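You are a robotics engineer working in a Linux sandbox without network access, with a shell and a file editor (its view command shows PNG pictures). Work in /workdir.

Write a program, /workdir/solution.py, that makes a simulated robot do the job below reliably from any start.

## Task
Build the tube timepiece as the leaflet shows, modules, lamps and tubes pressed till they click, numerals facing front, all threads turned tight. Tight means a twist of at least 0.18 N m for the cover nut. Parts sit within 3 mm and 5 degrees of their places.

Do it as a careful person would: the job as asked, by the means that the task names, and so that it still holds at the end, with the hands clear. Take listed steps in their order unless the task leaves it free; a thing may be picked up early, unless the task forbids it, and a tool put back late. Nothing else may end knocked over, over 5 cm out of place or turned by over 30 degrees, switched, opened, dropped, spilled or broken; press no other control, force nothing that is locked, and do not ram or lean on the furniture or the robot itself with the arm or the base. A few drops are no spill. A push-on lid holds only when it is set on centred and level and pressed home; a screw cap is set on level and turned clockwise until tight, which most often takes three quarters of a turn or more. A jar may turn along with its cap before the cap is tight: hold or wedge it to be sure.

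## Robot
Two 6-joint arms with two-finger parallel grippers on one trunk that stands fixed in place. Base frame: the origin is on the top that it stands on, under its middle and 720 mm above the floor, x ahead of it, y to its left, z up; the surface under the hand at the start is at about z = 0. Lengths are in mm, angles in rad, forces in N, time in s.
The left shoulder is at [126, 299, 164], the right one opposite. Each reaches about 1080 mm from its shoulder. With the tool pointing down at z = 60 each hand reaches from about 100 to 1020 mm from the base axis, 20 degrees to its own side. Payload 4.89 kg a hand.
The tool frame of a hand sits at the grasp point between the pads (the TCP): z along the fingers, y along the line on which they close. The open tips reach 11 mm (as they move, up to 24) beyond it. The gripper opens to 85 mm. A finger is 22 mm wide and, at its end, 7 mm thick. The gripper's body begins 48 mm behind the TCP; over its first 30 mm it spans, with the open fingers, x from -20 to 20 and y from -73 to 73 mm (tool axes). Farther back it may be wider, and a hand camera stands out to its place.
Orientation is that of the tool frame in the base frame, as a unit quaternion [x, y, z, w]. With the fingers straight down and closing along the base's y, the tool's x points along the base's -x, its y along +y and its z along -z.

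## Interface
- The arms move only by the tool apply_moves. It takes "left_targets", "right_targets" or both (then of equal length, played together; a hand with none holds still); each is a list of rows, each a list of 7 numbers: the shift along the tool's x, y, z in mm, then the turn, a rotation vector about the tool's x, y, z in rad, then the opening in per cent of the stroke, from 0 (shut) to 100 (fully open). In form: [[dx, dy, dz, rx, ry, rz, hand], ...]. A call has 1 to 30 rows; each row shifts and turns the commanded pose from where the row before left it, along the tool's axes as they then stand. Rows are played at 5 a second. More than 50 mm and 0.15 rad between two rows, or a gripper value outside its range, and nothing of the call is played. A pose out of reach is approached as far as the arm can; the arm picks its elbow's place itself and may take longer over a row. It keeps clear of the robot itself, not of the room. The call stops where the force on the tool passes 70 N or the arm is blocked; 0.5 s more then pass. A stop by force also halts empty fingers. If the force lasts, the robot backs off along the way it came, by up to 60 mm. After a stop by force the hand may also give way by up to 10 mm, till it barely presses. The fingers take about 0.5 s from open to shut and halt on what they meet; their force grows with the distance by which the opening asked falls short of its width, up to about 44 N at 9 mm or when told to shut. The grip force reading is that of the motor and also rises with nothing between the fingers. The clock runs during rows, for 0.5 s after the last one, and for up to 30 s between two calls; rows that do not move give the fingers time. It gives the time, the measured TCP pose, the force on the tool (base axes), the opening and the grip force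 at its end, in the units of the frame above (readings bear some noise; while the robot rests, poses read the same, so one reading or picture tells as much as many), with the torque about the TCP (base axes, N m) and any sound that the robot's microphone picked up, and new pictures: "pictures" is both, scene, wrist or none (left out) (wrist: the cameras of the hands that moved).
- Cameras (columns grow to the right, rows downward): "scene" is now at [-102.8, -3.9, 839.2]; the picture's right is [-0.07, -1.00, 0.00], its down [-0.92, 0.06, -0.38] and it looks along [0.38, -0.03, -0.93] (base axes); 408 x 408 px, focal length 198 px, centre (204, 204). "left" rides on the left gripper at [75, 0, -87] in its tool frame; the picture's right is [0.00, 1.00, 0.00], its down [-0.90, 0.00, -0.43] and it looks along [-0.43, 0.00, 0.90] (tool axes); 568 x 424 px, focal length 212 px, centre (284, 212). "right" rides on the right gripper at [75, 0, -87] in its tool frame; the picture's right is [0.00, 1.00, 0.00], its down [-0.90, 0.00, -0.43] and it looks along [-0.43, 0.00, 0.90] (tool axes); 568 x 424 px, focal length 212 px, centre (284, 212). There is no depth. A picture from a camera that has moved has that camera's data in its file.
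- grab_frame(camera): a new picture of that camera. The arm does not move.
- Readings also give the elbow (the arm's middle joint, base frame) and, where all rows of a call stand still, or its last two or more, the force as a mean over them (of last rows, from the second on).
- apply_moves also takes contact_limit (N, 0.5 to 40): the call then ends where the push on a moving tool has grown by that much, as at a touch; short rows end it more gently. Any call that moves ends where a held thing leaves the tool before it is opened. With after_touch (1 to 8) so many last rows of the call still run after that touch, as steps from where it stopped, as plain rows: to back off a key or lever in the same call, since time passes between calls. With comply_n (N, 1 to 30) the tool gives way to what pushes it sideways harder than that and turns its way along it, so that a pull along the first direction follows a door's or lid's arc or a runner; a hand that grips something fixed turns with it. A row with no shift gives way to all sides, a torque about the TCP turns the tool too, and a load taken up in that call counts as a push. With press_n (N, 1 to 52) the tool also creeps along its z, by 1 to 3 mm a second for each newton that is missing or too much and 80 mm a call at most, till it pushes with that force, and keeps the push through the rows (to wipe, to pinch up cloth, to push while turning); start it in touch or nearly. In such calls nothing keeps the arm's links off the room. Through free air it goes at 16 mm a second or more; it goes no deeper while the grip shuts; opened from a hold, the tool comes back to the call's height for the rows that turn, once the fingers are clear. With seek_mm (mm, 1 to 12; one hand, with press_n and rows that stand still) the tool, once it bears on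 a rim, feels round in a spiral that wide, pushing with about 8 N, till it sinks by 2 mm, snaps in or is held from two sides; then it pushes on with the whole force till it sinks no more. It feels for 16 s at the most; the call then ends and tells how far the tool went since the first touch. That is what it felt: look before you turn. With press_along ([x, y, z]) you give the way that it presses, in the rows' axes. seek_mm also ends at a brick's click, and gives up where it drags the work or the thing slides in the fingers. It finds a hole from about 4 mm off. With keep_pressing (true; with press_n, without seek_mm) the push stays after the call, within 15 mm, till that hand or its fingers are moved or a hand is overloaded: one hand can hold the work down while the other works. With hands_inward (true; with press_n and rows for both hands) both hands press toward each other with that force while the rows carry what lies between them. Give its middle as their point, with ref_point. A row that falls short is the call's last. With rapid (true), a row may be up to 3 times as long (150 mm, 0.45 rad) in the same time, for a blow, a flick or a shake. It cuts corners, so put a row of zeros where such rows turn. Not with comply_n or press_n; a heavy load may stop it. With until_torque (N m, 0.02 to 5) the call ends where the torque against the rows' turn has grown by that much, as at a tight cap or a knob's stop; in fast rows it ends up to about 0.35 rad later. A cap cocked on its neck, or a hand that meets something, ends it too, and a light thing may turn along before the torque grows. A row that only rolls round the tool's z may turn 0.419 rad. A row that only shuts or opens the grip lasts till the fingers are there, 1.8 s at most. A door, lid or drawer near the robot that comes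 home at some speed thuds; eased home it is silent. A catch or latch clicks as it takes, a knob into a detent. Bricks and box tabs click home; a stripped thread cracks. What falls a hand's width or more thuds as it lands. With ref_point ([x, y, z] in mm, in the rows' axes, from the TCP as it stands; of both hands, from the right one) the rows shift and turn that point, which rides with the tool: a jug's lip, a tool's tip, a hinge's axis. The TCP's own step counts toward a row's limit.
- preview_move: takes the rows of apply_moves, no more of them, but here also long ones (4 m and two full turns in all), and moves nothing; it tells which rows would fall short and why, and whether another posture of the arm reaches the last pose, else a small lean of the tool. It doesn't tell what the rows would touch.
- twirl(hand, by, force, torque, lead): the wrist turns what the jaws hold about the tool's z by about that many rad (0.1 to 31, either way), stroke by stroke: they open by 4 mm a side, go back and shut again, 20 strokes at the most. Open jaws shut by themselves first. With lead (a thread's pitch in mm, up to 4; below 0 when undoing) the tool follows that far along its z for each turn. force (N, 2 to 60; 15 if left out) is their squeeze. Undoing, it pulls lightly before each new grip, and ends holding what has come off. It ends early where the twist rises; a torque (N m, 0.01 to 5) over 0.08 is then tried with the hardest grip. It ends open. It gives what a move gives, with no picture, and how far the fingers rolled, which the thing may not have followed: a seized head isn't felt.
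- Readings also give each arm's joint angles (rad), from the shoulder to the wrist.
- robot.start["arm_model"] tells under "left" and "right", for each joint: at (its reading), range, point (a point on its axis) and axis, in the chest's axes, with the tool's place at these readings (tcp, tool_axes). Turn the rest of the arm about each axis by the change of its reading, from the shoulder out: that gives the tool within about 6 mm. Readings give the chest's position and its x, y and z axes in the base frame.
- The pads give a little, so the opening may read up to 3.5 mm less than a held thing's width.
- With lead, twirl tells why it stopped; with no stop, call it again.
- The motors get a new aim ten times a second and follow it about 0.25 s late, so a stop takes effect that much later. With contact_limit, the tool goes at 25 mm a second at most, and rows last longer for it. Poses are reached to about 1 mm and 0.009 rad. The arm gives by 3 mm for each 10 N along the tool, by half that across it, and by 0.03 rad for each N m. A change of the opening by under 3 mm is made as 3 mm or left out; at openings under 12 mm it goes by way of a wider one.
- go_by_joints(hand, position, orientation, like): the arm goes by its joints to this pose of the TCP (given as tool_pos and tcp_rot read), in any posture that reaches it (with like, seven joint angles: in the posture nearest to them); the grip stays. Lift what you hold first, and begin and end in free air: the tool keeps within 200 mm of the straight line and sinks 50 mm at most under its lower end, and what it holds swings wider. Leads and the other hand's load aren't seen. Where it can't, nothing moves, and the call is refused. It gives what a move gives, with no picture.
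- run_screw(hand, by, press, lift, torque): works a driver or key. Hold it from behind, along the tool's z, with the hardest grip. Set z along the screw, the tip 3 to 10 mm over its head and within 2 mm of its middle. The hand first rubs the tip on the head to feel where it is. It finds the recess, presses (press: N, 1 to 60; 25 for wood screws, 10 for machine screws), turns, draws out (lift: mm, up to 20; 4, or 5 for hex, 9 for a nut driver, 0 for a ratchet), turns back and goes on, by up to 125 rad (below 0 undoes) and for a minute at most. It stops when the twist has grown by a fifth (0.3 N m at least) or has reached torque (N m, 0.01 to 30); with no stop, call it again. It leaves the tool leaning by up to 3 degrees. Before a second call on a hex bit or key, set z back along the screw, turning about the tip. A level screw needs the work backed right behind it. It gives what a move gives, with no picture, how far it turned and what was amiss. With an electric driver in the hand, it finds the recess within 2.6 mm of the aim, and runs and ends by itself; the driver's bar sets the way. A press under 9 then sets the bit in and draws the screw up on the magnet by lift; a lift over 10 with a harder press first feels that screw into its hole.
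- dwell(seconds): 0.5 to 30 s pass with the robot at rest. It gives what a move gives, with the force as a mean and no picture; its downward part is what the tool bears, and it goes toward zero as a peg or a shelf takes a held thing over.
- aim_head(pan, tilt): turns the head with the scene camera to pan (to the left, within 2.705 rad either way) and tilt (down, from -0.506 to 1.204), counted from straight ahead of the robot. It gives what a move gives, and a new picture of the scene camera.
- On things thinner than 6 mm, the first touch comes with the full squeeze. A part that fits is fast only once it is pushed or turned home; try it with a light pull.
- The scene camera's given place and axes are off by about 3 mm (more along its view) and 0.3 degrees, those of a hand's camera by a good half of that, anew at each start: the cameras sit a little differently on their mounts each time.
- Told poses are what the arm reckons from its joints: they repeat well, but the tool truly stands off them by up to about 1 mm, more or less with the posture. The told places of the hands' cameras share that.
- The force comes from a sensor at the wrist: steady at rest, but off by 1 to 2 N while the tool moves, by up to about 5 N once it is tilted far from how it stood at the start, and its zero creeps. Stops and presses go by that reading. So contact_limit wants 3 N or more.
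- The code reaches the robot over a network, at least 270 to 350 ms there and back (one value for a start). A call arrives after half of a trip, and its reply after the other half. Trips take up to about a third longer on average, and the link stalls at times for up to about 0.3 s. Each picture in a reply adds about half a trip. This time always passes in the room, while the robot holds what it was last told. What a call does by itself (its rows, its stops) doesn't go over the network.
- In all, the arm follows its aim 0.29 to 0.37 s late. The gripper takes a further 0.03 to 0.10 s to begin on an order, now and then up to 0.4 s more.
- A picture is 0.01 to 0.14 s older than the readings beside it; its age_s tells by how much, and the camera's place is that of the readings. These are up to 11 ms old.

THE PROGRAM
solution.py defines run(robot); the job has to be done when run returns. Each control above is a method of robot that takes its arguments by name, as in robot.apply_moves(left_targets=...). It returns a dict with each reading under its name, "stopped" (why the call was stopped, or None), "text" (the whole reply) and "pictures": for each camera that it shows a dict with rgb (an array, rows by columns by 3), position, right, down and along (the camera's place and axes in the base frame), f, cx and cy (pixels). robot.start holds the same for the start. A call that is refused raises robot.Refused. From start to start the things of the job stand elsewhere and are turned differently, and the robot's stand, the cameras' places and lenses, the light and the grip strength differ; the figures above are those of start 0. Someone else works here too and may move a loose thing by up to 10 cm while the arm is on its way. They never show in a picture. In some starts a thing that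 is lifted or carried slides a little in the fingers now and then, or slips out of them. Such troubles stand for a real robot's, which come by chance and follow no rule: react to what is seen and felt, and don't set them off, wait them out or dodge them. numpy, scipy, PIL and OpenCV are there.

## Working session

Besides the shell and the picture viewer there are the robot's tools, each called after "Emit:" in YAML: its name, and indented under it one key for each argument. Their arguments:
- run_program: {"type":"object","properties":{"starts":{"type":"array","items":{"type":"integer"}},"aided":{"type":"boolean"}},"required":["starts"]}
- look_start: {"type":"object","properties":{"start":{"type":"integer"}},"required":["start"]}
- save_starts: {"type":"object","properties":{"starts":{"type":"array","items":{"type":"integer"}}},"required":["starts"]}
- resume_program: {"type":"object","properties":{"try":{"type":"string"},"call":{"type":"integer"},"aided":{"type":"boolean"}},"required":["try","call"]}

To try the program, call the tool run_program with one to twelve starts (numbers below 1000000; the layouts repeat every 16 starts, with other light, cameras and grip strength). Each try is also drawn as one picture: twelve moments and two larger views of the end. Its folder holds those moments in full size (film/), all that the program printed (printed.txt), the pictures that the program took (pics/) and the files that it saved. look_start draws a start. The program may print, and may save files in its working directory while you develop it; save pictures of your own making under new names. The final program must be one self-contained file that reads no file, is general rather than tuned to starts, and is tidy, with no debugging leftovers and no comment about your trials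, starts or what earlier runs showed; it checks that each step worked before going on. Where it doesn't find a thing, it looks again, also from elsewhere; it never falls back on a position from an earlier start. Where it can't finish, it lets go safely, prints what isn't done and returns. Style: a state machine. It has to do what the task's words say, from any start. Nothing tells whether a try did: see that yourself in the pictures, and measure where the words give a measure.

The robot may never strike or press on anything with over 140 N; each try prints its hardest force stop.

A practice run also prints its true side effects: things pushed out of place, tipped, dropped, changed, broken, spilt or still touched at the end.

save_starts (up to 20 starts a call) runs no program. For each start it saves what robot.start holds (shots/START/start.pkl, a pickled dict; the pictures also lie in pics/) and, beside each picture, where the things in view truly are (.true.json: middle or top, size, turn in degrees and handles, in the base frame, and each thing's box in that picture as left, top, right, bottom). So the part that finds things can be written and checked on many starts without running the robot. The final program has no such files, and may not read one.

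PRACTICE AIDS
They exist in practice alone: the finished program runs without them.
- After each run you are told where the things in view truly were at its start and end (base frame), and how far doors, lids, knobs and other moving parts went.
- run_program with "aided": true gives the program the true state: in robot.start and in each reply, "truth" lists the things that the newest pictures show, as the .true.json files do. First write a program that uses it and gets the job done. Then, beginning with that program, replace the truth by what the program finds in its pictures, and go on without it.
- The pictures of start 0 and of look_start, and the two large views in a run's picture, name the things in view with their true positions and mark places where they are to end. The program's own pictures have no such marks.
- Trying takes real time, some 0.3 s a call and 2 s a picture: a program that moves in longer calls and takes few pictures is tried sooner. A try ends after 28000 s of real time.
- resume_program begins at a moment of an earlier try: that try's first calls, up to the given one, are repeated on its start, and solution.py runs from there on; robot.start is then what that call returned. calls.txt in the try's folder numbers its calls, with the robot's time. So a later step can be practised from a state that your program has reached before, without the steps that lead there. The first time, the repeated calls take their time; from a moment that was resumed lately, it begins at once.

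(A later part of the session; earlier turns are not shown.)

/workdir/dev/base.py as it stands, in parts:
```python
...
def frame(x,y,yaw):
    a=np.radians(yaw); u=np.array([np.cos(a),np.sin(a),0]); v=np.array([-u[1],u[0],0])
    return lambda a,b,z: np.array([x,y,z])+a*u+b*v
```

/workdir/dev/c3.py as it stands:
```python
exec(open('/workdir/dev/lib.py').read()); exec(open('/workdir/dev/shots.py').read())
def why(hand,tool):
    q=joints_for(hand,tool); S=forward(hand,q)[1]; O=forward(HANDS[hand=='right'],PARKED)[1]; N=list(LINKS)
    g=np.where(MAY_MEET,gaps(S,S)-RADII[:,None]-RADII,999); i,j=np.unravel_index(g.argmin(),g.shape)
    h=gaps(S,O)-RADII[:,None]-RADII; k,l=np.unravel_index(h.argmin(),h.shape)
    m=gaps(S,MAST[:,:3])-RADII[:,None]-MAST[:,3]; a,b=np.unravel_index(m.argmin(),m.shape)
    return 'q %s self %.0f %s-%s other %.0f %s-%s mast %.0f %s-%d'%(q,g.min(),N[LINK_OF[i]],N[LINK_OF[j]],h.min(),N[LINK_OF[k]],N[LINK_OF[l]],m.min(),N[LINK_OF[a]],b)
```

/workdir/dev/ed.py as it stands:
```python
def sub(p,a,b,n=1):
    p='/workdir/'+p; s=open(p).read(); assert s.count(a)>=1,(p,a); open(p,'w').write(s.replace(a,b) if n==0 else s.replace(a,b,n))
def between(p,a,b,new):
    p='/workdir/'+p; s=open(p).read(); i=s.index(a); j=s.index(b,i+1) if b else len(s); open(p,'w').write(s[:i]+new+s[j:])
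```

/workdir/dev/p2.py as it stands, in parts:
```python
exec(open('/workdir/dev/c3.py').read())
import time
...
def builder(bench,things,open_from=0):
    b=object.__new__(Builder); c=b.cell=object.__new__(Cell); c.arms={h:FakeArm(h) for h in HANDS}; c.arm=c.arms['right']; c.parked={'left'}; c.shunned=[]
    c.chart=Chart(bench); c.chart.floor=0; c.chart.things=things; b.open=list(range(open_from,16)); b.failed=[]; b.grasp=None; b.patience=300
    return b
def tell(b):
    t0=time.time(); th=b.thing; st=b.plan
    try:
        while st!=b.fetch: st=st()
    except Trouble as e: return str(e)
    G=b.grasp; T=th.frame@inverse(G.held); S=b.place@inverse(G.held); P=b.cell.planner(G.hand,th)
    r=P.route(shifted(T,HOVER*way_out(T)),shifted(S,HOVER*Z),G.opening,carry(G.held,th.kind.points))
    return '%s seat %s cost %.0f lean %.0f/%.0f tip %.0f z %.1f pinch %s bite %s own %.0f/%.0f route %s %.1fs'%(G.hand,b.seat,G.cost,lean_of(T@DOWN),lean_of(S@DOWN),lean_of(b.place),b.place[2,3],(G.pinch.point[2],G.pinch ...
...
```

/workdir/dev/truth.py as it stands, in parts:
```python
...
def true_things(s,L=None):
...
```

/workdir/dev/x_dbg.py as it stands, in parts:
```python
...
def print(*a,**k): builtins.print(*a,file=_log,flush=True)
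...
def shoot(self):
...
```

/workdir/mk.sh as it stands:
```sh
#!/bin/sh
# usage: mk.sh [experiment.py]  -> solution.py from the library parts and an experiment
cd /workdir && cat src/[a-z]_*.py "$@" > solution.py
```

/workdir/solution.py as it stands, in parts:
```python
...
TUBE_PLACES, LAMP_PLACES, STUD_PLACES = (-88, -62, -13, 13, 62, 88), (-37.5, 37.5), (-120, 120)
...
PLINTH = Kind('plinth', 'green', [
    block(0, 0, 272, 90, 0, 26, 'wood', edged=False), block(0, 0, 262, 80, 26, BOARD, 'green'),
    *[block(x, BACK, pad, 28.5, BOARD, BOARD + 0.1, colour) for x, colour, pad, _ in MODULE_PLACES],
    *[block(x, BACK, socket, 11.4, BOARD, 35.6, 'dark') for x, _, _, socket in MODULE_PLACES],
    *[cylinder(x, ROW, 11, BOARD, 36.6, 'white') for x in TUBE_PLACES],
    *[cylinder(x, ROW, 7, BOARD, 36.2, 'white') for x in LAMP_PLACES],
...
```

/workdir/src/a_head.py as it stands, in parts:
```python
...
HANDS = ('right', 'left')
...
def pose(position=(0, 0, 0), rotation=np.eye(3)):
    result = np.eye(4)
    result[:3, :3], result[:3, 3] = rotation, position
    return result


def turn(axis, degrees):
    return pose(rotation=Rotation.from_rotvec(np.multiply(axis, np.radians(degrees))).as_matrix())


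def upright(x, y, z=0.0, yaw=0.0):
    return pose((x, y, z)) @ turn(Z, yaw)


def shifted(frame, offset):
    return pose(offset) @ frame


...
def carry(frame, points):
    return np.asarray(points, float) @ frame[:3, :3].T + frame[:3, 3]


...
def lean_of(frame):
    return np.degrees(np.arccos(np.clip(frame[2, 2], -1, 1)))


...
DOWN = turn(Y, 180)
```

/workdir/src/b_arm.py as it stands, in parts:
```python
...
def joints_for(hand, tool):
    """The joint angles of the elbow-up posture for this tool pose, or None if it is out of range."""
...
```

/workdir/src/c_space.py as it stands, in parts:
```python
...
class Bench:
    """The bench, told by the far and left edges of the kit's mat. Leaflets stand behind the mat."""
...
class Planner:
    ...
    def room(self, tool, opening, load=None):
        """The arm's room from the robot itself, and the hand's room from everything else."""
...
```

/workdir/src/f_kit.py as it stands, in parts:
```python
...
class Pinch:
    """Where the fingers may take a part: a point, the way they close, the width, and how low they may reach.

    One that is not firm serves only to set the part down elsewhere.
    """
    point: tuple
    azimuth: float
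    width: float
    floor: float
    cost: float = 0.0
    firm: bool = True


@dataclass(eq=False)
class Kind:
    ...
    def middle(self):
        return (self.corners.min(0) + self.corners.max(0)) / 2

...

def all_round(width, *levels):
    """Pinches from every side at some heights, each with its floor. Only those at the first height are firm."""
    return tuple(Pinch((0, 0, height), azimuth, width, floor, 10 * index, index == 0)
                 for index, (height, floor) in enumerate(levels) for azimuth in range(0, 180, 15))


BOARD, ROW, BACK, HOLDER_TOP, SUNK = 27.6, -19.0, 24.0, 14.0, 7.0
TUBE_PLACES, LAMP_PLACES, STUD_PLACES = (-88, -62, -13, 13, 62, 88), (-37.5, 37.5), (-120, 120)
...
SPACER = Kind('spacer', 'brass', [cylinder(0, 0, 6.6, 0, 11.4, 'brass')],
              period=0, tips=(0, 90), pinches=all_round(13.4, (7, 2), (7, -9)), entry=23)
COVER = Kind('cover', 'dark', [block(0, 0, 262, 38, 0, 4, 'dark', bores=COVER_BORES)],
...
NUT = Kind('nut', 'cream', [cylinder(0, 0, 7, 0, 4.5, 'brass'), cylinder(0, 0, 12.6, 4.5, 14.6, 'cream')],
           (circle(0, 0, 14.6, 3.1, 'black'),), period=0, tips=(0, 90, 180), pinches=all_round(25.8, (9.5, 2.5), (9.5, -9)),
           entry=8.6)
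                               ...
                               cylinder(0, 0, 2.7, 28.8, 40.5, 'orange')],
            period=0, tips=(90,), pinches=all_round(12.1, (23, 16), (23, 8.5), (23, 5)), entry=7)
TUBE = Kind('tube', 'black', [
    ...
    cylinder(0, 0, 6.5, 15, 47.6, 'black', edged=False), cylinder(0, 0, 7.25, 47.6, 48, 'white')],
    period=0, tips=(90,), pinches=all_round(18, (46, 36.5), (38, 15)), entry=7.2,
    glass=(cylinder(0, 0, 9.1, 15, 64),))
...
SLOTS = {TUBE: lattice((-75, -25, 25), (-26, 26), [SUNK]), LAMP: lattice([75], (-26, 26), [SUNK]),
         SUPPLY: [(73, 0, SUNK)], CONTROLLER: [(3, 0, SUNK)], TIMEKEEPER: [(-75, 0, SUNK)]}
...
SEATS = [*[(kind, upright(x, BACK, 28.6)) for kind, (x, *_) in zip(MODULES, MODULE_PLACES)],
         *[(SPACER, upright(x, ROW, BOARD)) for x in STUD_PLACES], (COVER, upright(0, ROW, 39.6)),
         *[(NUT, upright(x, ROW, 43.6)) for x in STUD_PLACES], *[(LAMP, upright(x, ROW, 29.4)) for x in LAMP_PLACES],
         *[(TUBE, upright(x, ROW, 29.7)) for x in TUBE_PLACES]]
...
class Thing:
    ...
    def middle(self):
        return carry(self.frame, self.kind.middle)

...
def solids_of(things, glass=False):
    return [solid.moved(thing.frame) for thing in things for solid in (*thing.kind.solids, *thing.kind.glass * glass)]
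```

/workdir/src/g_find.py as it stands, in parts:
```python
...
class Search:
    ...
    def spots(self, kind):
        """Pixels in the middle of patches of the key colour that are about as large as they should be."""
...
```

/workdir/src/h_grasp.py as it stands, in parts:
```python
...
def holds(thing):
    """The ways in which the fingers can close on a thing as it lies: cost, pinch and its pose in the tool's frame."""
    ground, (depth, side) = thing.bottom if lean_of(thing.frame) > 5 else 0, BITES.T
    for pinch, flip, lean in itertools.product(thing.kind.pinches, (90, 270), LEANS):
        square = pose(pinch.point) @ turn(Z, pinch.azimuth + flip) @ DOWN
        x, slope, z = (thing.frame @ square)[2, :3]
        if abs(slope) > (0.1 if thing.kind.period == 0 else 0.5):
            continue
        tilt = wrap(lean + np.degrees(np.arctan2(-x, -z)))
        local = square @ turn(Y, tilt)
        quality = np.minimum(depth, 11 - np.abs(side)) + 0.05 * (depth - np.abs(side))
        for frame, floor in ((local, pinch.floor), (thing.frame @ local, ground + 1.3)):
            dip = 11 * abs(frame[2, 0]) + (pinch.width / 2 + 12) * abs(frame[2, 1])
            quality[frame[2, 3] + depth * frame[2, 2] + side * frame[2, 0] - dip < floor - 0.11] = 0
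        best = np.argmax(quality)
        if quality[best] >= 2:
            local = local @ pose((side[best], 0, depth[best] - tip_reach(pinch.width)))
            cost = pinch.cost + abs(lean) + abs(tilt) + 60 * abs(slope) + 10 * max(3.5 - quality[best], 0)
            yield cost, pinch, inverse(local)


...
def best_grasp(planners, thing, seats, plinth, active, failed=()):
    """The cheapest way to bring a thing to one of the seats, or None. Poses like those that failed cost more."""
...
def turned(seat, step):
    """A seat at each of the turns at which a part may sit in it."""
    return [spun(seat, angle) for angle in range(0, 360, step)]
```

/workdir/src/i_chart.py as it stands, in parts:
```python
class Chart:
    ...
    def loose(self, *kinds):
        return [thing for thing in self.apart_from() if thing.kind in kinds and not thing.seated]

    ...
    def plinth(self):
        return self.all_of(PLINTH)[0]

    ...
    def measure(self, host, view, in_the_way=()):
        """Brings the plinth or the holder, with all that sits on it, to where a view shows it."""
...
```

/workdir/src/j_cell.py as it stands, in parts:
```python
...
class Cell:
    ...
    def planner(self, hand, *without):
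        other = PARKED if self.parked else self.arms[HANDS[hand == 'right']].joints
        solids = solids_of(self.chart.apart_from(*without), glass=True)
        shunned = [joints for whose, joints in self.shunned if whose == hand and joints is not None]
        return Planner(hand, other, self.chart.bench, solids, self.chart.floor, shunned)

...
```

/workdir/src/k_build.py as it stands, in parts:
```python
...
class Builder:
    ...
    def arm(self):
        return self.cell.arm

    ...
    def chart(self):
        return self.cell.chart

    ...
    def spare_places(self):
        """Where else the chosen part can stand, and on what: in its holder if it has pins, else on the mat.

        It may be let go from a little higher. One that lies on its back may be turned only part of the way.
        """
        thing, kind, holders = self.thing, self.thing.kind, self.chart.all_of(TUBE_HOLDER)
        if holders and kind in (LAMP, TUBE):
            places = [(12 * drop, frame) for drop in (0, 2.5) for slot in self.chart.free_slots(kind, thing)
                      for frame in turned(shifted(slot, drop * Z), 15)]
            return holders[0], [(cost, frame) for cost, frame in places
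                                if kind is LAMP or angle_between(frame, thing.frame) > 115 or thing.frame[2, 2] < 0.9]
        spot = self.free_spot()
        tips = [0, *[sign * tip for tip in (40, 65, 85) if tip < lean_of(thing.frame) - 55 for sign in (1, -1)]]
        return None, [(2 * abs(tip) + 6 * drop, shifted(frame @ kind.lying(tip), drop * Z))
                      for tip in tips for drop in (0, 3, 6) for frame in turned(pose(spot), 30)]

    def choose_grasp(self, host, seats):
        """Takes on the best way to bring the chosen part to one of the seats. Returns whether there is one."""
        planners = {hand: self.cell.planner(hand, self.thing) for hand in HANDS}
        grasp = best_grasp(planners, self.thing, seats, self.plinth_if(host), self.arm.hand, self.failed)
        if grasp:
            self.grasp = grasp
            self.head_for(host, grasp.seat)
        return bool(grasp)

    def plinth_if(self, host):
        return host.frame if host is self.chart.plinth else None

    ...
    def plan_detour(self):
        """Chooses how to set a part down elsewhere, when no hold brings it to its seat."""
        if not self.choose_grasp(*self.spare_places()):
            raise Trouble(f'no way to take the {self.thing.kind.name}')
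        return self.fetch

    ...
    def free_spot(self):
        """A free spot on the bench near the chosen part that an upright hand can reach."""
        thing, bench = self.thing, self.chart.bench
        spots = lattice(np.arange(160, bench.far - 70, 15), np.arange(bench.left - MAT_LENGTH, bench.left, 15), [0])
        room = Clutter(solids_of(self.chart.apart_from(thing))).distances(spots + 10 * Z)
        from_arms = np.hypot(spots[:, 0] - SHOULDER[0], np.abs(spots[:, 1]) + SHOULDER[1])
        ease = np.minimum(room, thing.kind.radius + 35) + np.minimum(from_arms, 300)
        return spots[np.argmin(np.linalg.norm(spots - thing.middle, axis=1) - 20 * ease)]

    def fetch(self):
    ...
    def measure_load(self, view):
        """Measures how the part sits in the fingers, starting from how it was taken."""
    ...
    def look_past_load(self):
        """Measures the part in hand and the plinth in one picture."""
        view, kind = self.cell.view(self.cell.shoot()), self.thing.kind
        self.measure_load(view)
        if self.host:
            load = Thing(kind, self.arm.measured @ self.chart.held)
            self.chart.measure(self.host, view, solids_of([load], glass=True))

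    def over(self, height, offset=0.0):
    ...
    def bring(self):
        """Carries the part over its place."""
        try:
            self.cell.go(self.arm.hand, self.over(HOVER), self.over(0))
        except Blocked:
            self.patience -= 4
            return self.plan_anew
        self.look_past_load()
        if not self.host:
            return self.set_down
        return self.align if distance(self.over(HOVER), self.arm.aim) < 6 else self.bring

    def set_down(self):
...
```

```bash
cd /workdir && cat > /tmp/e.py <<'E'
import sys; sys.path.insert(0,'/workdir/dev')
from ed import *
sub('src/f_kit.py','''    firm: bool = True
''','''    firm: bool = True
    elevation: float = 0.0
''')
between('src/f_kit.py','def all_round(','BOARD, ROW','''def all_round(width, length, *levels):
    """Pinches of a round part: from every side at some heights, each with its floor, and end to end.

    Only those at the first height are firm.
    """
    return (*[Pinch((0, 0, height), azimuth, width, floor, 10 * index, index == 0)
              for index, (height, floor) in enumerate(levels) for azimuth in range(0, 180, 15)],
            *[Pinch((x, 0, length / 2), -90, length, -99, 150 + abs(x), False, 90) for x in (0, 7, -7)])


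''')
sub('src/f_kit.py','all_round(13.4, (7, 2), (7, -9))','all_round(13.4, 11.8, (7, 2), (9.5, -7))')
sub('src/f_kit.py','all_round(25.8, (9.5, 2.5), (9.5, -9))','all_round(25.8, 14.6, (9.5, 2.5), (9.5, -7))')
sub('src/f_kit.py','all_round(12.1, (23, 16), (23, 8.5), (23, 5))','all_round(12.1, 42.5, (23, 16), (24, 8.5), (24, 6))')
sub('src/f_kit.py','all_round(18, (46, 36.5), (38, 15))','all_round(18, 64, (46, 36.5), (38, 15))')
sub('src/h_grasp.py','''        square = pose(pinch.point) @ turn(Z, pinch.azimuth + flip) @ DOWN
''','''        square = pose(pinch.point) @ turn(Z, pinch.azimuth) @ turn(Y, -pinch.elevation) @ turn(Z, flip) @ DOWN
''')
K='src/k_build.py'
sub(K,"for drop in (0, 3, 6) for","for drop in (0, 4, 7.5) for")
sub(K,'''    def choose_grasp(self, host, seats):
        """Takes on the best way to bring the chosen part to one of the seats. Returns whether there is one."""
        planners = {hand: self.cell.planner(hand, self.thing) for hand in HANDS}
        grasp = best_grasp(planners, self.thing, seats, self.plinth_if(host), self.arm.hand, self.failed)
''','''    def better_lies(self):
        """Poses on a free spot in which the chosen part lies as it does now, but can be taken to stand it up."""
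        thing, (_, places) = self.thing, self.spare_places()
        lie = shifted(thing.frame, -np.append(thing.middle[:2], thing.bottom))
        frames = [spot @ lie for spot in turned(pose(self.free_spot()), 45)]
        grasps = [best_grasp(self.planners(), Thing(thing.kind, frame), places, None, self.arm.hand) for frame in frames]
        return None, [(grasp.cost, frame) for grasp, frame in zip(grasps, frames) if grasp]

    def planners(self):
        return {hand: self.cell.planner(hand, self.thing) for hand in HANDS}

    def choose_grasp(self, host, seats):
        """Takes on the best way to bring the chosen part to one of the seats. Returns whether there is one."""
        grasp = best_grasp(self.planners(), self.thing, seats, self.plinth_if(host), self.arm.hand, self.failed)
''')
sub(K,"if not self.choose_grasp(*self.spare_places()):","if not self.choose_grasp(*self.spare_places()) and not self.choose_grasp(*self.better_lies()):")
sub(K,'''        self.look_past_load()
        if not self.host:
            return self.set_down
''','''        if not self.host:
            return self.set_down
        self.look_past_load()
''')
sub(K,'''        """Measures the part in hand and the plinth in one picture."""
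        view, kind = self.cell.view(self.cell.shoot()), self.thing.kind
        self.measure_load(view)
        if self.host:
            load = Thing(kind, self.arm.measured @ self.chart.held)
            self.chart.measure(self.host, view, solids_of([load], glass=True))
''','''        """Measures the part in hand, and the plinth or holder that is to take it, in one picture."""
        view = self.cell.view(self.cell.shoot())
        self.measure_load(view)
        load = Thing(self.thing.kind, self.arm.measured @ self.chart.held)
        self.chart.measure(self.host, view, solids_of([load], glass=True))
''')
sub(K,"thing.kind.radius + 35)","thing.kind.radius + 50)")
E
python3 /tmp/e.py && python3 dev/p2.py && cat > dev/p4.py <<'E'
exec(open('/workdir/dev/p2.py').read().split("if __name__")[0])
for s in map(int,sys.argv[1:]):
    things=true_things(s); b=builder(Bench(*BENCH[s]),things)
    print('==',s)
    while b.open:
        L=b.chart.loose(b.kind); th=b.thing=min(L,key=lambda t:t.middle[0]); r=tell(b)
        if 'no way' in r or b.seat is None or b.grasp.cost>65 or 'None' in r: print(' ',th.kind.name[:8],th.frame[:2,3].round(),r)
        if 'no way' in r: seat=b.open[0]; th.frame=b.chart.plinth.frame@SEATS[seat][1]
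        else:
            th.frame=b.place; seat=b.seat
            if seat is None:
                if th.kind in SLOTS and lean_of(th.frame)<5: th.frame[2,3]=7
                else: th.frame=shifted(th.frame,-th.bottom*Z)
                continue
        th.seated=True; b.open.remove(seat)
E
(timeout 550 python3 dev/p4.py 0 1 2 3 4 5 6 7 > /tmp/a.txt 2>&1 &  timeout 550 python3 dev/p4.py 8 9 10 11 12 13 14 15 > /tmp/b.txt 2>&1; wait); cat /tmp/a.txt /tmp/b.txt | cut -c1-170
```

```text
20 lamp [288.18 189.83   6.  ] 90.0 right seat None cost 264 lean 0/0 tip 90 z 6.0 pinch (21.25, -99) bite [ 0.  -4.5] own 54/54 route 11 9.1s
27 lamp [327.6  253.75   7.  ] 0.0 right seat 8 cost 2 lean 0/0 tip 0 z 28.8 pinch (23, 16) bite [ 0. -7.] own 54/54 route 23 0.3s
27 lamp [340.45 175.41   6.  ] 90.0 left seat None cost 123 lean 36/54 tip 0 z 7.0 pinch (24, 6) bite [-7. -3.] own 22/18 route 37 3.3s
29 spacer [ 320.75 -355.63    6.6 ] 90.0 right seat None cost 147 lean 42/48 tip 0 z 7.5 pinch (9.5, -7) bite [ 7.  -3.5] own 26/40 route 29 0.7s
== 0
== 1
== 2
== 3
== 4
  lamp [328. 182.] right seat None cost 264 lean 0/0 tip 90 z 6.0 pinch (21.25, -99) bite [ 0.  -4.5] own 42/54 route 23 8.0s
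  lamp [268. -53.] right seat None cost 107 lean 62/28 tip 0 z 7.0 pinch (24, 8.5) bite [-8.  -4.5] own 43/18 route 34 2.4s
== 5
== 6
== 7
== 8
  nut [ 148. -372.] right seat None cost 166 lean 42/42 tip 0 z 0.0 pinch (9.5, 2.5) bite [ 6. -5.] own -12/45 route 8 1.5s
== 9
== 10
  spacer [141. 485.] left seat 4 cost 164 lean 42/42 tip 0 z 27.6 pinch (7, 2) bite [ 7. -3.] own -8/27 route 23 0.8s
  nut [179. 445.] left seat None cost 98 lean 36/36 tip 0 z 0.0 pinch (9.5, 2.5) bite [ 6. -5.] own 7/12 route 15 2.5s
  nut [330. 520.] left seat None cost 11 lean 0/0 tip 0 z 0.0 pinch (9.5, 2.5) bite [ 0. -7.] own 11/47 route 6 2.3s
  nut [310. 712.] left seat None cost 6 lean 0/0 tip 0 z 0.0 pinch (9.5, 2.5) bite [ 0. -7.] own 47/47 route [] 2.8s
  nut [310. 712.] left seat None cost 6 lean 0/0 tip 0 z 0.0 pinch (9.5, 2.5) bite [ 0. -7.] own 47/47 route [] 2.8s
  nut [310. 712.] left seat None cost 6 lean 0/0 tip 0 z 0.0 pinch (9.5, 2.5) bite [ 0. -7.] own 47/47 route [] 2.8s
  nut [310. 712.] left seat None cost 6 lean 0/0 tip 0 z 0.0 pinch (9.5, 2.5) bite [ 0. -7.] own 47/47 route [] 2.8s
  nut [310. 712.] left seat None cost 6 lean 0/0 tip 0 z 0.0 pinch (9.5, 2.5) bite [ 0. -7.] own 47/47 route [] 2.8s
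  nut [310. 712.] left seat None cost 6 lean 0/0 tip 0 z 0.0 pinch (9.5, 2.5) bite [ 0. -7.] own 47/47 route [] 2.8s
  nut [310. 712.] left seat None cost 6 lean 0/0 tip 0 z 0.0 pinch (9.5, 2.5) bite [ 0. -7.] own 47/47 route [] 2.8s
  nut [310. 712.] left seat None cost 6 lean 0/0 tip 0 z 0.0 pinch (9.5, 2.5) bite [ 0. -7.] own 47/47 route [] 2.8s
  nut [310. 712.] left seat None cost 6 lean 0/0 tip 0 z 0.0 pinch (9.5, 2.5) bite [ 0. -7.] own 47/47 route [] 2.8s
  nut [310. 712.] left seat None cost 6 lean 0/0 tip 0 z 0.0 pinch (9.5, 2.5) bite [ 0. -7.] own 47/47 route [] 2.8s
  nut [310. 712.] left seat None cost 6 lean 0/0 tip 0 z 0.0 pinch (9.5, 2.5) bite [ 0. -7.] own 47/47 route [] 2.8s
  nut [310. 712.] left seat None cost 6 lean 0/0 tip 0 z 0.0 pinch (9.5, 2.5) bite [ 0. -7.] own 47/47 route [] 2.8s
  nut [310. 712.] left seat None cost 6 lean 0/0 tip 0 z 0.0 pinch (9.5, 2.5) bite [ 0. -7.] own 47/47 route [] 2.8s
  nut [310. 712.] left seat None cost 6 lean 0/0 tip 0 z 0.0 pinch (9.5, 2.5) bite [ 0. -7.] own 47/47 route [] 2.8s
  nut [310. 712.] left seat None cost 6 lean 0/0 tip 0 z 0.0 pinch (9.5, 2.5) bite [ 0. -7.] own 47/47 route [] 2.9s
  nut [310. 712.] left seat None cost 6 lean 0/0 tip 0 z 0.0 pinch (9.5, 2.5) bite [ 0. -7.] own 47/47 route [] 2.8s
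  nut [310. 712.] left seat None cost 6 lean 0/0 tip 0 z 0.0 pinch (9.5, 2.5) bite [ 0. -7.] own 47/47 route [] 2.7s
  nut [310. 712.] left seat None cost 6 lean 0/0 tip 0 z 0.0 pinch (9.5, 2.5) bite [ 0. -7.] own 47/47 route [] 2.6s
  nut [310. 712.] left seat None cost 6 lean 0/0 tip 0 z 0.0 pinch (9.5, 2.5) bite [ 0. -7.] own 47/47 route [] 2.6s
  nut [310. 712.] left seat None cost 6 lean 0/0 tip 0 z 0.0 pinch (9.5, 2.5) bite [ 0. -7.] own 47/47 route [] 2.6s
  nut [310. 712.] left seat None cost 6 lean 0/0 tip 0 z 0.0 pinch (9.5, 2.5) bite [ 0. -7.] own 47/47 route [] 2.7s
  nut [310. 712.] left seat None cost 6 lean 0/0 tip 0 z 0.0 pinch (9.5, 2.5) bite [ 0. -7.] own 47/47 route [] 2.7s
  nut [310. 712.] left seat None cost 6 lean 0/0 tip 0 z 0.0 pinch (9.5, 2.5) bite [ 0. -7.] own 47/47 route [] 2.6s
  nut [310. 712.] left seat None cost 6 lean 0/0 tip 0 z 0.0 pinch (9.5, 2.5) bite [ 0. -7.] own 47/47 route [] 2.6s
  nut [310. 712.] left seat None cost 6 lean 0/0 tip 0 z 0.0 pinch (9.5, 2.5) bite [ 0. -7.] own 47/47 route [] 2.6s
  nut [310. 712.] left seat None cost 6 lean 0/0 tip 0 z 0.0 pinch (9.5, 2.5) bite [ 0. -7.] own 47/47 route [] 2.7s
  nut [310. 712.] left seat None cost 6 lean 0/0 tip 0 z 0.0 pinch (9.5, 2.5) bite [ 0. -7.] own 47/47 route [] 2.7s
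  nut [310. 712.] left seat None cost 6 lean 0/0 tip 0 z 0.0 pinch (9.5, 2.5) bite [ 0. -7.] own 47/47 route [] 2.7s
  nut [310. 712.] left seat None cost 6 lean 0/0 tip 0 z 0.0 pinch (9.5, 2.5) bite [ 0. -7.] own 47/47 route [] 2.6s
  nut [310. 712.] left seat None cost 6 lean 0/0 tip 0 z 0.0 pinch (9.5, 2.5) bite [ 0. -7.] own 47/47 route [] 2.6s
  nut [310. 712.] left seat None cost 6 lean 0/0 tip 0 z 0.0 pinch (9.5, 2.5) bite [ 0. -7.] own 47/47 route [] 2.6s
  nut [310. 712.] left seat None cost 6 lean 0/0 tip 0 z 0.0 pinch (9.5, 2.5) bite [ 0. -7.] own 47/47 route [] 2.6s
  nut [310. 712.] left seat None cost 6 lean 0/0 tip 0 z 0.0 pinch (9.5, 2.5) bite [ 0. -7.] own 47/47 route [] 2.6s
  nut [310. 712.] left seat None cost 6 lean 0/0 tip 0 z 0.0 pinch (9.5, 2.5) bite [ 0. -7.] own 47/47 route [] 2.6s
  nut [310. 712.] left seat None cost 6 lean 0/0 tip 0 z 0.0 pinch (9.5, 2.5) bite [ 0. -7.] own 47/47 route [] 2.7s
  nut [310. 712.] left seat None cost 6 lean 0/0 tip 0 z 0.0 pinch (9.5, 2.5) bite [ 0. -7.] own 47/47 route [] 2.7s
  nut [310. 712.] left seat None cost 6 lean 0/0 tip 0 z 0.0 pinch (9.5, 2.5) bite [ 0. -7.] own 47/47 route [] 2.6s
  nut [310. 712.] left seat None cost 6 lean 0/0 tip 0 z 0.0 pinch (9.5, 2.5) bite [ 0. -7.] own 47/47 route [] 2.7s
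  nut [310. 712.] left seat None cost 6 lean 0/0 tip 0 z 0.0 pinch (9.5, 2.5) bite [ 0. -7.] own 47/47 route [] 2.6s
  nut [310. 712.] left seat None cost 6 lean 0/0 tip 0 z 0.0 pinch (9.5, 2.5) bite [ 0. -7.] own 47/47 route [] 2.6s
  nut [310. 712.] left seat None cost 6 lean 0/0 tip 0 z 0.0 pinch (9.5, 2.5) bite [ 0. -7.] own 47/47 route [] 2.6s
  nut [310. 712.] left seat None cost 6 lean 0/0 tip 0 z 0.0 pinch (9.5, 2.5) bite [ 0. -7.] own 47/47 route [] 2.7s
  nut [310. 712.] left seat None cost 6 lean 0/0 tip 0 z 0.0 pinch (9.5, 2.5) bite [ 0. -7.] own 47/47 route [] 2.7s
  nut [310. 712.] left seat None cost 6 lean 0/0 tip 0 z 0.0 pinch (9.5, 2.5) bite [ 0. -7.] own 47/47 route [] 2.7s
  nut [310. 712.] left seat None cost 6 lean 0/0 tip 0 z 0.0 pinch (9.5, 2.5) bite [ 0. -7.] own 47/47 route [] 2.7s
  nut [310. 712.] left seat None cost 6 lean 0/0 tip 0 z 0.0 pinch (9.5, 2.5) bite [ 0. -7.] own 47/47 route [] 2.7s
  nut [310. 712.] left seat None cost 6 lean 0/0 tip 0 z 0.0 pinch (9.5, 2.5) bite [ 0. -7.] own 47/47 route [] 2.7s
  nut [310. 712.] left seat None cost 6 lean 0/0 tip 0 z 0.0 pinch (9.5, 2.5) bite [ 0. -7.] own 47/47 route [] 2.7s
  nut [310. 712.] left seat None cost 6 lean 0/0 tip 0 z 0.0 pinch (9.5, 2.5) bite [ 0. -7.] own 47/47 route [] 2.7s
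  nut [310. 712.] left seat None cost 6 lean 0/0 tip 0 z 0.0 pinch (9.5, 2.5) bite [ 0. -7.] own 47/47 route [] 2.7s
  nut [310. 712.] left seat None cost 6 lean 0/0 tip 0 z 0.0 pinch (9.5, 2.5) bite [ 0. -7.] own 47/47 route [] 2.8s
  nut [310. 712.] left seat None cost 6 lean 0/0 tip 0 z 0.0 pinch (9.5, 2.5) bite [ 0. -7.] own 47/47 route [] 2.7s
  nut [310. 712.] left seat None cost 6 lean 0/0 tip 0 z 0.0 pinch (9.5, 2.5) bite [ 0. -7.] own 47/47 route [] 2.7s
  nut [310. 712.] left seat None cost 6 lean 0/0 tip 0 z 0.0 pinch (9.5, 2.5) bite [ 0. -7.] own 47/47 route [] 2.7s
  nut [310. 712.] left seat None cost 6 lean 0/0 tip 0 z 0.0 pinch (9.5, 2.5) bite [ 0. -7.] own 47/47 route [] 2.7s
  nut [310. 712.] left seat None cost 6 lean 0/0 tip 0 z 0.0 pinch (9.5, 2.5) bite [ 0. -7.] own 47/47 route [] 2.7s
  nut [310. 712.] left seat None cost 6 lean 0/0 tip 0 z 0.0 pinch (9.5, 2.5) bite [ 0. -7.] own 47/47 route [] 2.7s
  nut [310. 712.] left seat None cost 6 lean 0/0 tip 0 z 0.0 pinch (9.5, 2.5) bite [ 0. -7.] own 47/47 route [] 2.7s
  nut [310. 712.] left seat None cost 6 lean 0/0 tip 0 z 0.0 pinch (9.5, 2.5) bite [ 0. -7.] own 47/47 route [] 2.7s
  nut [310. 712.] left seat None cost 6 lean 0/0 tip 0 z 0.0 pinch (9.5, 2.5) bite [ 0. -7.] own 47/47 route [] 2.7s
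  nut [310. 712.] left seat None cost 6 lean 0/0 tip 0 z 0.0 pinch (9.5, 2.5) bite [ 0. -7.] own 47/47 route [] 2.8s
  nut [310. 712.] left seat None cost 6 lean 0/0 tip 0 z 0.0 pinch (9.5, 2.5) bite [ 0. -7.] own 47/47 route [] 2.7s
  nut [310. 712.] left seat None cost 6 lean 0/0 tip 0 z 0.0 pinch (9.5, 2.5) bite [ 0. -7.] own 47/47 route [] 2.8s
  nut [310. 712.] left seat None cost 6 lean 0/0 tip 0 z 0.0 pinch (9.5, 2.5) bite [ 0. -7.] own 47/47 route [] 2.8s
  nut [310. 712.] left seat None cost 6 lean 0/0 tip 0 z 0.0 pinch (9.5, 2.5) bite [ 0. -7.] own 47/47 route [] 2.8s
  nut [310. 712.] left seat None cost 6 lean 0/0 tip 0 z 0.0 pinch (9.5, 2.5) bite [ 0. -7.] own 47/47 route [] 2.8s
  nut [310. 712.] left seat None cost 6 lean 0/0 tip 0 z 0.0 pinch (9.5, 2.5) bite [ 0. -7.] own 47/47 route [] 2.8s
  nut [310. 712.] left seat None cost 6 lean 0/0 tip 0 z 0.0 pinch (9.5, 2.5) bite [ 0. -7.] own 47/47 route [] 2.8s
  nut [310. 712.] left seat None cost 6 lean 0/0 tip 0 z 0.0 pinch (9.5, 2.5) bite [ 0. -7.] own 47/47 route [] 2.8s
  nut [310. 712.] left seat None cost 6 lean 0/0 tip 0 z 0.0 pinch (9.5, 2.5) bite [ 0. -7.] own 47/47 route [] 3.0s
  nut [310. 712.] left seat None cost 6 lean 0/0 tip 0 z 0.0 pinch (9.5, 2.5) bite [ 0. -7.] own 47/47 route [] 2.9s
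  nut [310. 712.] left seat None cost 6 lean 0/0 tip 0 z 0.0 pinch (9.5, 2.5) bite [ 0. -7.] own 47/47 route [] 2.9s
  nut [310. 712.] left seat None cost 6 lean 0/0 tip 0 z 0.0 pinch (9.5, 2.5) bite [ 0. -7.] own 47/47 route [] 2.9s
  nut [310. 712.] left seat None cost 6 lean 0/0 tip 0 z 0.0 pinch (9.5, 2.5) bite [ 0. -7.] own 47/47 route [] 2.7s
  nut [310. 712.] left seat None cost 6 lean 0/0 tip 0 z 0.0 pinch (9.5, 2.5) bite [ 0. -7.] own 47/47 route [] 2.7s
  nut [310. 712.] left seat None cost 6 lean 0/0 tip 0 z 0.0 pinch (9.5, 2.5) bite [ 0. -7.] own 47/47 route [] 2.7s
  nut [310. 712.] left seat None cost 6 lean 0/0 tip 0 z 0.0 pinch (9.5, 2.5) bite [ 0. -7.] own 47/47 route [] 2.8s
  nut [310. 712.] left seat None cost 6 lean 0/0 tip 0 z 0.0 pinch (9.5, 2.5) bite [ 0. -7.] own 47/47 route [] 2.8s
  nut [310. 712.] left seat None cost 6 lean 0/0 tip 0 z 0.0 pinch (9.5, 2.5) bite [ 0. -7.] own 47/47 route [] 2.9s
  nut [310. 712.] left seat None cost 6 lean 0/0 tip 0 z 0.0 pinch (9.5, 2.5) bite [ 0. -7.] own 47/47 route [] 2.8s
  nut [310. 712.] left seat None cost 6 lean 0/0 tip 0 z 0.0 pinch (9.5, 2.5) bite [ 0. -7.] own 47/47 route [] 2.9s
  nut [310. 712.] left seat None cost 6 lean 0/0 tip 0 z 0.0 pinch (9.5, 2.5) bite [ 0. -7.] own 47/47 route [] 2.9s
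  nut [310. 712.] left seat None cost 6 lean 0/0 tip 0 z 0.0 pinch (9.5, 2.5) bite [ 0. -7.] own 47/47 route [] 2.8s
  nut [310. 712.] left seat None cost 6 lean 0/0 tip 0 z 0.0 pinch (9.5, 2.5) bite [ 0. -7.] own 47/47 route [] 2.8s
  nut [310. 712.] left seat None cost 6 lean 0/0 tip 0 z 0.0 pinch (9.5, 2.5) bite [ 0. -7.] own 47/47 route [] 2.7s
  nut [310. 712.] left seat None cost 6 lean 0/0 tip 0 z 0.0 pinch (9.5, 2.5) bite [ 0. -7.] own 47/47 route [] 2.8s
  nut [310. 712.] left seat None cost 6 lean 0/0 tip 0 z 0.0 pinch (9.5, 2.5) bite [ 0. -7.] own 47/47 route [] 2.7s
  nut [310. 712.] left seat None cost 6 lean 0/0 tip 0 z 0.0 pinch (9.5, 2.5) bite [ 0. -7.] own 47/47 route [] 2.8s
  nut [310. 712.] left seat None cost 6 lean 0/0 tip 0 z 0.0 pinch (9.5, 2.5) bite [ 0. -7.] own 47/47 route [] 3.0s
  nut [310. 712.] left seat None cost 6 lean 0/0 tip 0 z 0.0 pinch (9.5, 2.5) bite [ 0. -7.] own 47/47 route [] 2.9s
  nut [310. 712.] left seat None cost 6 lean 0/0 tip 0 z 0.0 pinch (9.5, 2.5) bite [ 0. -7.] own 47/47 route [] 2.8s
  nut [310. 712.] left seat None cost 6 lean 0/0 tip 0 z 0.0 pinch (9.5, 2.5) bite [ 0. -7.] own 47/47 route [] 2.8s
  nut [310. 712.] left seat None cost 6 lean 0/0 tip 0 z 0.0 pinch (9.5, 2.5) bite [ 0. -7.] own 47/47 route [] 2.7s
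  nut [310. 712.] left seat None cost 6 lean 0/0 tip 0 z 0.0 pinch (9.5, 2.5) bite [ 0. -7.] own 47/47 route [] 2.7s
  nut [310. 712.] left seat None cost 6 lean 0/0 tip 0 z 0.0 pinch (9.5, 2.5) bite [ 0. -7.] own 47/47 route [] 2.7s
  nut [310. 712.] left seat None cost 6 lean 0/0 tip 0 z 0.0 pinch (9.5, 2.5) bite [ 0. -7.] own 47/47 route [] 2.7s
  nut [310. 712.] left seat None cost 6 lean 0/0 tip 0 z 0.0 pinch (9.5, 2.5) bite [ 0. -7.] own 47/47 route [] 2.7s
  nut [310. 712.] left seat None cost 6 lean 0/0 tip 0 z 0.0 pinch (9.5, 2.5) bite [ 0. -7.] own 47/47 route [] 2.7s
  nut [310. 712.] left seat None cost 6 lean 0/0 tip 0 z 0.0 pinch (9.5, 2.5) bite [ 0. -7.] own 47/47 route [] 2.8s
  nut [310. 712.] left seat None cost 6 lean 0/0 tip 0 z 0.0 pinch (9.5, 2.5) bite [ 0. -7.] own 47/47 route [] 2.7s
  nut [310. 712.] left seat None cost 6 lean 0/0 tip 0 z 0.0 pinch (9.5, 2.5) bite [ 0. -7.] own 47/47 route [] 2.8s
  nut [310. 712.] left seat None cost 6 lean 0/0 tip 0 z 0.0 pinch (9.5, 2.5) bite [ 0. -7.] own 47/47 route [] 2.8s
  nut [310. 712.] left seat None cost 6 lean 0/0 tip 0 z 0.0 pinch (9.5, 2.5) bite [ 0. -7.] own 47/47 route [] 2.8s
  nut [310. 712.] left seat None cost 6 lean 0/0 tip 0 z 0.0 pinch (9.5, 2.5) bite [ 0. -7.] own 47/47 route [] 3.0s
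  nut [310. 712.] left seat None cost 6 lean 0/0 tip 0 z 0.0 pinch (9.5, 2.5) bite [ 0. -7.] own 47/47 route [] 2.9s
  nut [310. 712.] left seat None cost 6 lean 0/0 tip 0 z 0.0 pinch (9.5, 2.5) bite [ 0. -7.] own 47/47 route [] 2.8s
  nut [310. 712.] left seat None cost 6 lean 0/0 tip 0 z 0.0 pinch (9.5, 2.5) bite [ 0. -7.] own 47/47 route [] 2.8s
  nut [310. 712.] left seat None cost 6 lean 0/0 tip 0 z 0.0 pinch (9.5, 2.5) bite [ 0. -7.] own 47/47 route [] 2.8s
  nut [310. 712.] left seat None cost 6 lean 0/0 tip 0 z 0.0 pinch (9.5, 2.5) bite [ 0. -7.] own 47/47 route [] 2.8s
  nut [310. 712.] left seat None cost 6 lean 0/0 tip 0 z 0.0 pinch (9.5, 2.5) bite [ 0. -7.] own 47/47 route [] 2.8s
  nut [310. 712.] left seat None cost 6 lean 0/0 tip 0 z 0.0 pinch (9.5, 2.5) bite [ 0. -7.] own 47/47 route [] 2.8s
  nut [310. 712.] left seat None cost 6 lean 0/0 tip 0 z 0.0 pinch (9.5, 2.5) bite [ 0. -7.] own 47/47 route [] 2.9s
  nut [310. 712.] left seat None cost 6 lean 0/0 tip 0 z 0.0 pinch (9.5, 2.5) bite [ 0. -7.] own 47/47 route [] 2.9s
  nut [310. 712.] left seat None cost 6 lean 0/0 tip 0 z 0.0 pinch (9.5, 2.5) bite [ 0. -7.] own 47/47 route [] 2.9s
  nut [310. 712.] left seat None cost 6 lean 0/0 tip 0 z 0.0 pinch (9.5, 2.5) bite [ 0. -7.] own 47/47 route [] 2.9s
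  nut [310. 712.] left seat None cost 6 lean 0/0 tip 0 z 0.0 pinch (9.5, 2.5) bite [ 0. -7.] own 47/47 route [] 2.8s
  nut [310. 712.] left seat None cost 6 lean 0/0 tip 0 z 0.0 pinch (9.5, 2.5) bite [ 0. -7.] own 47/47 route [] 2.8s
  nut [310. 712.] left seat None cost 6 lean 0/0 tip 0 z 0.0 pinch (9.5, 2.5) bite [ 0. -7.] own 47/47 route [] 2.8s
  nut [310. 712.] left seat None cost 6 lean 0/0 tip 0 z 0.0 pinch (9.5, 2.5) bite [ 0. -7.] own 47/47 route [] 2.7s
  nut [310. 712.] left seat None cost 6 lean 0/0 tip 0 z 0.0 pinch (9.5, 2.5) bite [ 0. -7.] own 47/47 route [] 2.7s
  nut [310. 712.] left seat None cost 6 lean 0/0 tip 0 z 0.0 pinch (9.5, 2.5) bite [ 0. -7.] own 47/47 route [] 2.8s
  nut [310. 712.] left seat None cost 6 lean 0/0 tip 0 z 0.0 pinch (9.5, 2.5) bite [ 0. -7.] own 47/47 route [] 2.8s
  nut [310. 712.] left seat None cost 6 lean 0/0 tip 0 z 0.0 pinch (9.5, 2.5) bite [ 0. -7.] own 47/47 route [] 2.9s
  nut [310. 712.] left seat None cost 6 lean 0/0 tip 0 z 0.0 pinch (9.5, 2.5) bite [ 0. -7.] own 47/47 route [] 2.7s
  nut [310. 712.] left seat None cost 6 lean 0/0 tip 0 z 0.0 pinch (9.5, 2.5) bite [ 0. -7.] own 47/47 route [] 2.7s
  nut [310. 712.] left seat None cost 6 lean 0/0 tip 0 z 0.0 pinch (9.5, 2.5) bite [ 0. -7.] own 47/47 route [] 2.8s
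  nut [310. 712.] left seat None cost 6 lean 0/0 tip 0 z 0.0 pinch (9.5, 2.5) bite [ 0. -7.] own 47/47 route [] 2.8s
  nut [310. 712.] left seat None cost 6 lean 0/0 tip 0 z 0.0 pinch (9.5, 2.5) bite [ 0. -7.] own 47/47 route [] 2.7s
  nut [310. 712.] left seat None cost 6 lean 0/0 tip 0 z 0.0 pinch (9.5, 2.5) bite [ 0. -7.] own 47/47 route [] 2.7s
  nut [310. 712.] left seat None cost 6 lean 0/0 tip 0 z 0.0 pinch (9.5, 2.5) bite [ 0. -7.] own 47/47 route [] 2.7s
  nut [310. 712.] left seat None cost 6 lean 0/0 tip 0 z 0.0 pinch (9.5, 2.5) bite [ 0. -7.] own 47/47 route [] 2.7s
  nut [310. 712.] left seat None cost 6 lean 0/0 tip 0 z 0.0 pinch (9.5, 2.5) bite [ 0. -7.] own 47/47 route [] 2.9s
  nut [310. 712.] left seat None cost 6 lean 0/0 tip 0 z 0.0 pinch (9.5, 2.5) bite [ 0. -7.] own 47/47 route [] 2.8s
  nut [310. 712.] left seat None cost 6 lean 0/0 tip 0 z 0.0 pinch (9.5, 2.5) bite [ 0. -7.] own 47/47 route [] 2.7s
  nut [310. 712.] left seat None cost 6 lean 0/0 tip 0 z 0.0 pinch (9.5, 2.5) bite [ 0. -7.] own 47/47 route [] 2.7s
  nut [310. 712.] left seat None cost 6 lean 0/0 tip 0 z 0.0 pinch (9.5, 2.5) bite [ 0. -7.] own 47/47 route [] 2.7s
 
```

```bash
cd /workdir && pkill -f dev/p4.py; cat > dev/p5.py <<'E'
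exec(open('/workdir/dev/p2.py').read().split("if __name__")[0])
for s in (10,5,2):
    things=true_things(s); b=builder(Bench(*BENCH[s]),things); P=b.chart.plinth.frame
    for x in STUD_PLACES:
        p=carry(P,(x,ROW,43.6+9.5+16)); print(s,p.round())
        for h in HANDS:
            pl=b.cell.planner(h)
            print('  ',h,' '.join('%d'%pl.room(upright(*p,a)@DOWN,35)[0] for a in range(0,360,15)))
P=true_things(10); P=[t for t in P if t.kind is PLINTH][0].frame
for x in STUD_PLACES:
  for h in HANDS:
    T=upright(*carry(P,(x,ROW,69)),0)@DOWN
    if joints_for(h,T) is not None: print(h,why(h,T))
E
timeout 200 python3 dev/p5.py 2>&1 | cut -c1-170 | head -30
```

```text
10 [ 57. 211.  69.]
   right 35 38 44 53 54 54 54 54 54 52 43 37 35 38 44 38 23 -99 10 16 20 31 43 37
   left -8 0 0 0 0 0 0 0 0 -99 0 0 0 0 0 0 0 -7 -23 -31 -31 -33 -32 -24
10 [295. 240.  69.]
   right 54 54 54 54 54 54 54 54 54 54 54 54 54 54 54 16 -99 19 54 54 54 54 54 54
   left 23 23 23 23 23 23 23 23 23 23 23 -99 6 23 23 23 23 23 23 23 23 23 23 23
5 [  13. -168.   69.]
   right 11 11 11 11 11 11 11 11 11 11 11 11 11 11 11 11 2 -99 11 11 11 11 11 11
   left 0 0 0 0 0 0 0 -99 0 0 0 0 0 0 0 0 0 0 0 0 0 0 0 0
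5 [ 251. -139.   69.]
   right 38 38 38 38 38 38 38 38 38 38 38 38 38 24 -99 11 38 38 38 38 38 38 38 38
   left 54 54 54 54 54 54 54 23 -99 12 52 54 54 54 54 54 54 54 54 54 54 54 54 54
2 [ 56. 245.  69.]
   right 3 5 12 21 33 39 39 39 31 20 10 5 3 5 12 5 -9 -99 -19 -17 -14 -2 10 5
   left -99 -99 -99 -99 -99 -99 -99 -99 -99 -99 -99 -99 -99 -99 -99 -99 -99 -99 -99 -99 -99 -99 -99 -99
2 [255. 111.  69.]
   right 54 54 54 54 54 54 54 54 54 54 54 54 54 54 47 7 -99 28 54 54 54 54 54 54
   left 47 47 47 47 47 47 47 47 41 1 -99 34 47 47 47 47 47 47 47 47 47 47 47 47
right q [1.36 0.48 1.71 2.19 1.57 1.36] self 84 fore-gripper other 71 knuckles-foot mast 82 wrist2-10
left q [ 0.89 -0.78  2.76  1.98  1.57  0.89] self 28 shoulder-camera other 485 knuckles-foot mast 120 knuckles-1
right q [1.04 0.63 1.47 2.1  1.57 1.04] self 84 fore-gripper other 151 camera-column mast 129 elbow-16
left q [ 0.18 -0.31  2.6   2.29  1.57  0.18] self 84 fore-gripper other 492 elbow-wrist2 mast 189 shoulder-1
```

```bash
cd /workdir && cat > /tmp/e.py <<'E'
import sys; sys.path.insert(0,'/workdir/dev')
from ed import *
K='src/k_build.py'
sub(K,'"""A free spot on the bench near the chosen part that an upright hand can reach."""','"""A free spot on the bench near the chosen part that both hands can reach."""')
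sub(K,"+ np.minimum(from_arms, 300)\n","+ np.minimum(from_arms, 300)\n        ease -= np.maximum(np.abs(spots[:, 1]) - 280, 0)\n")
sub('dev/p4.py',"    while b.open:\n","    for _ in range(24):\n        if not b.open: break\n")
E
python3 /tmp/e.py; (timeout 550 python3 dev/p4.py 10 11 12 > /tmp/a.txt 2>&1 &  timeout 550 python3 dev/p4.py 13 14 15 8 4 > /tmp/b.txt 2>&1; wait); cat /tmp/a.txt /tmp/b.txt | cut -c1-150 | uniq | head -40
```

```text
== 10
  spacer [141. 485.] left seat 4 cost 164 lean 42/42 tip 0 z 27.6 pinch (7, 2) bite [ 7. -3.] own -8/27 route 23 0.9s
  nut [179. 445.] right seat None cost 54 lean 12/12 tip 0 z 0.0 pinch (9.5, 2.5) bite [ 3.  -5.5] own -2/54 route 26 1.5s
== 11
  lamp [341. 147.] right seat None cost 121 lean 36/54 tip 0 z 7.0 pinch (24, 6) bite [-7. -3.] own 12/37 route 17 1.3s
== 12
== 13
  nut [ 190. -373.] left seat 7 cost 69 lean 0/0 tip 0 z 43.6 pinch (9.5, 2.5) bite [ 0. -7.] own -4/20 route 39 1.6s
== 14
== 15
  nut [ 231. -496.] left seat None cost 37 lean 6/6 tip 0 z 0.0 pinch (9.5, 2.5) bite [ 1. -6.] own 6/53 route 18 2.2s
== 8
  nut [ 148. -372.] right seat None cost 166 lean 42/42 tip 0 z 0.0 pinch (9.5, 2.5) bite [ 6. -5.] own -12/45 route 8 1.4s
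== 4
  lamp [328. 182.] right seat None cost 264 lean 0/0 tip 90 z 6.0 pinch (21.25, -99) bite [ 0.  -4.5] own 42/54 route 23 7.6s
  lamp [268. -53.] right seat None cost 107 lean 62/28 tip 0 z 7.0 pinch (24, 8.5) bite [-8.  -4.5] own 43/18 route 34 2.3s
```

```bash
cd /workdir && ./mk.sh dev/x_dbg.py && python3 -c "import ast;ast.parse(open('solution.py').read())" && python3 -m pyflakes solution.py 2>/dev/null | head
```

```text
(no output)
```

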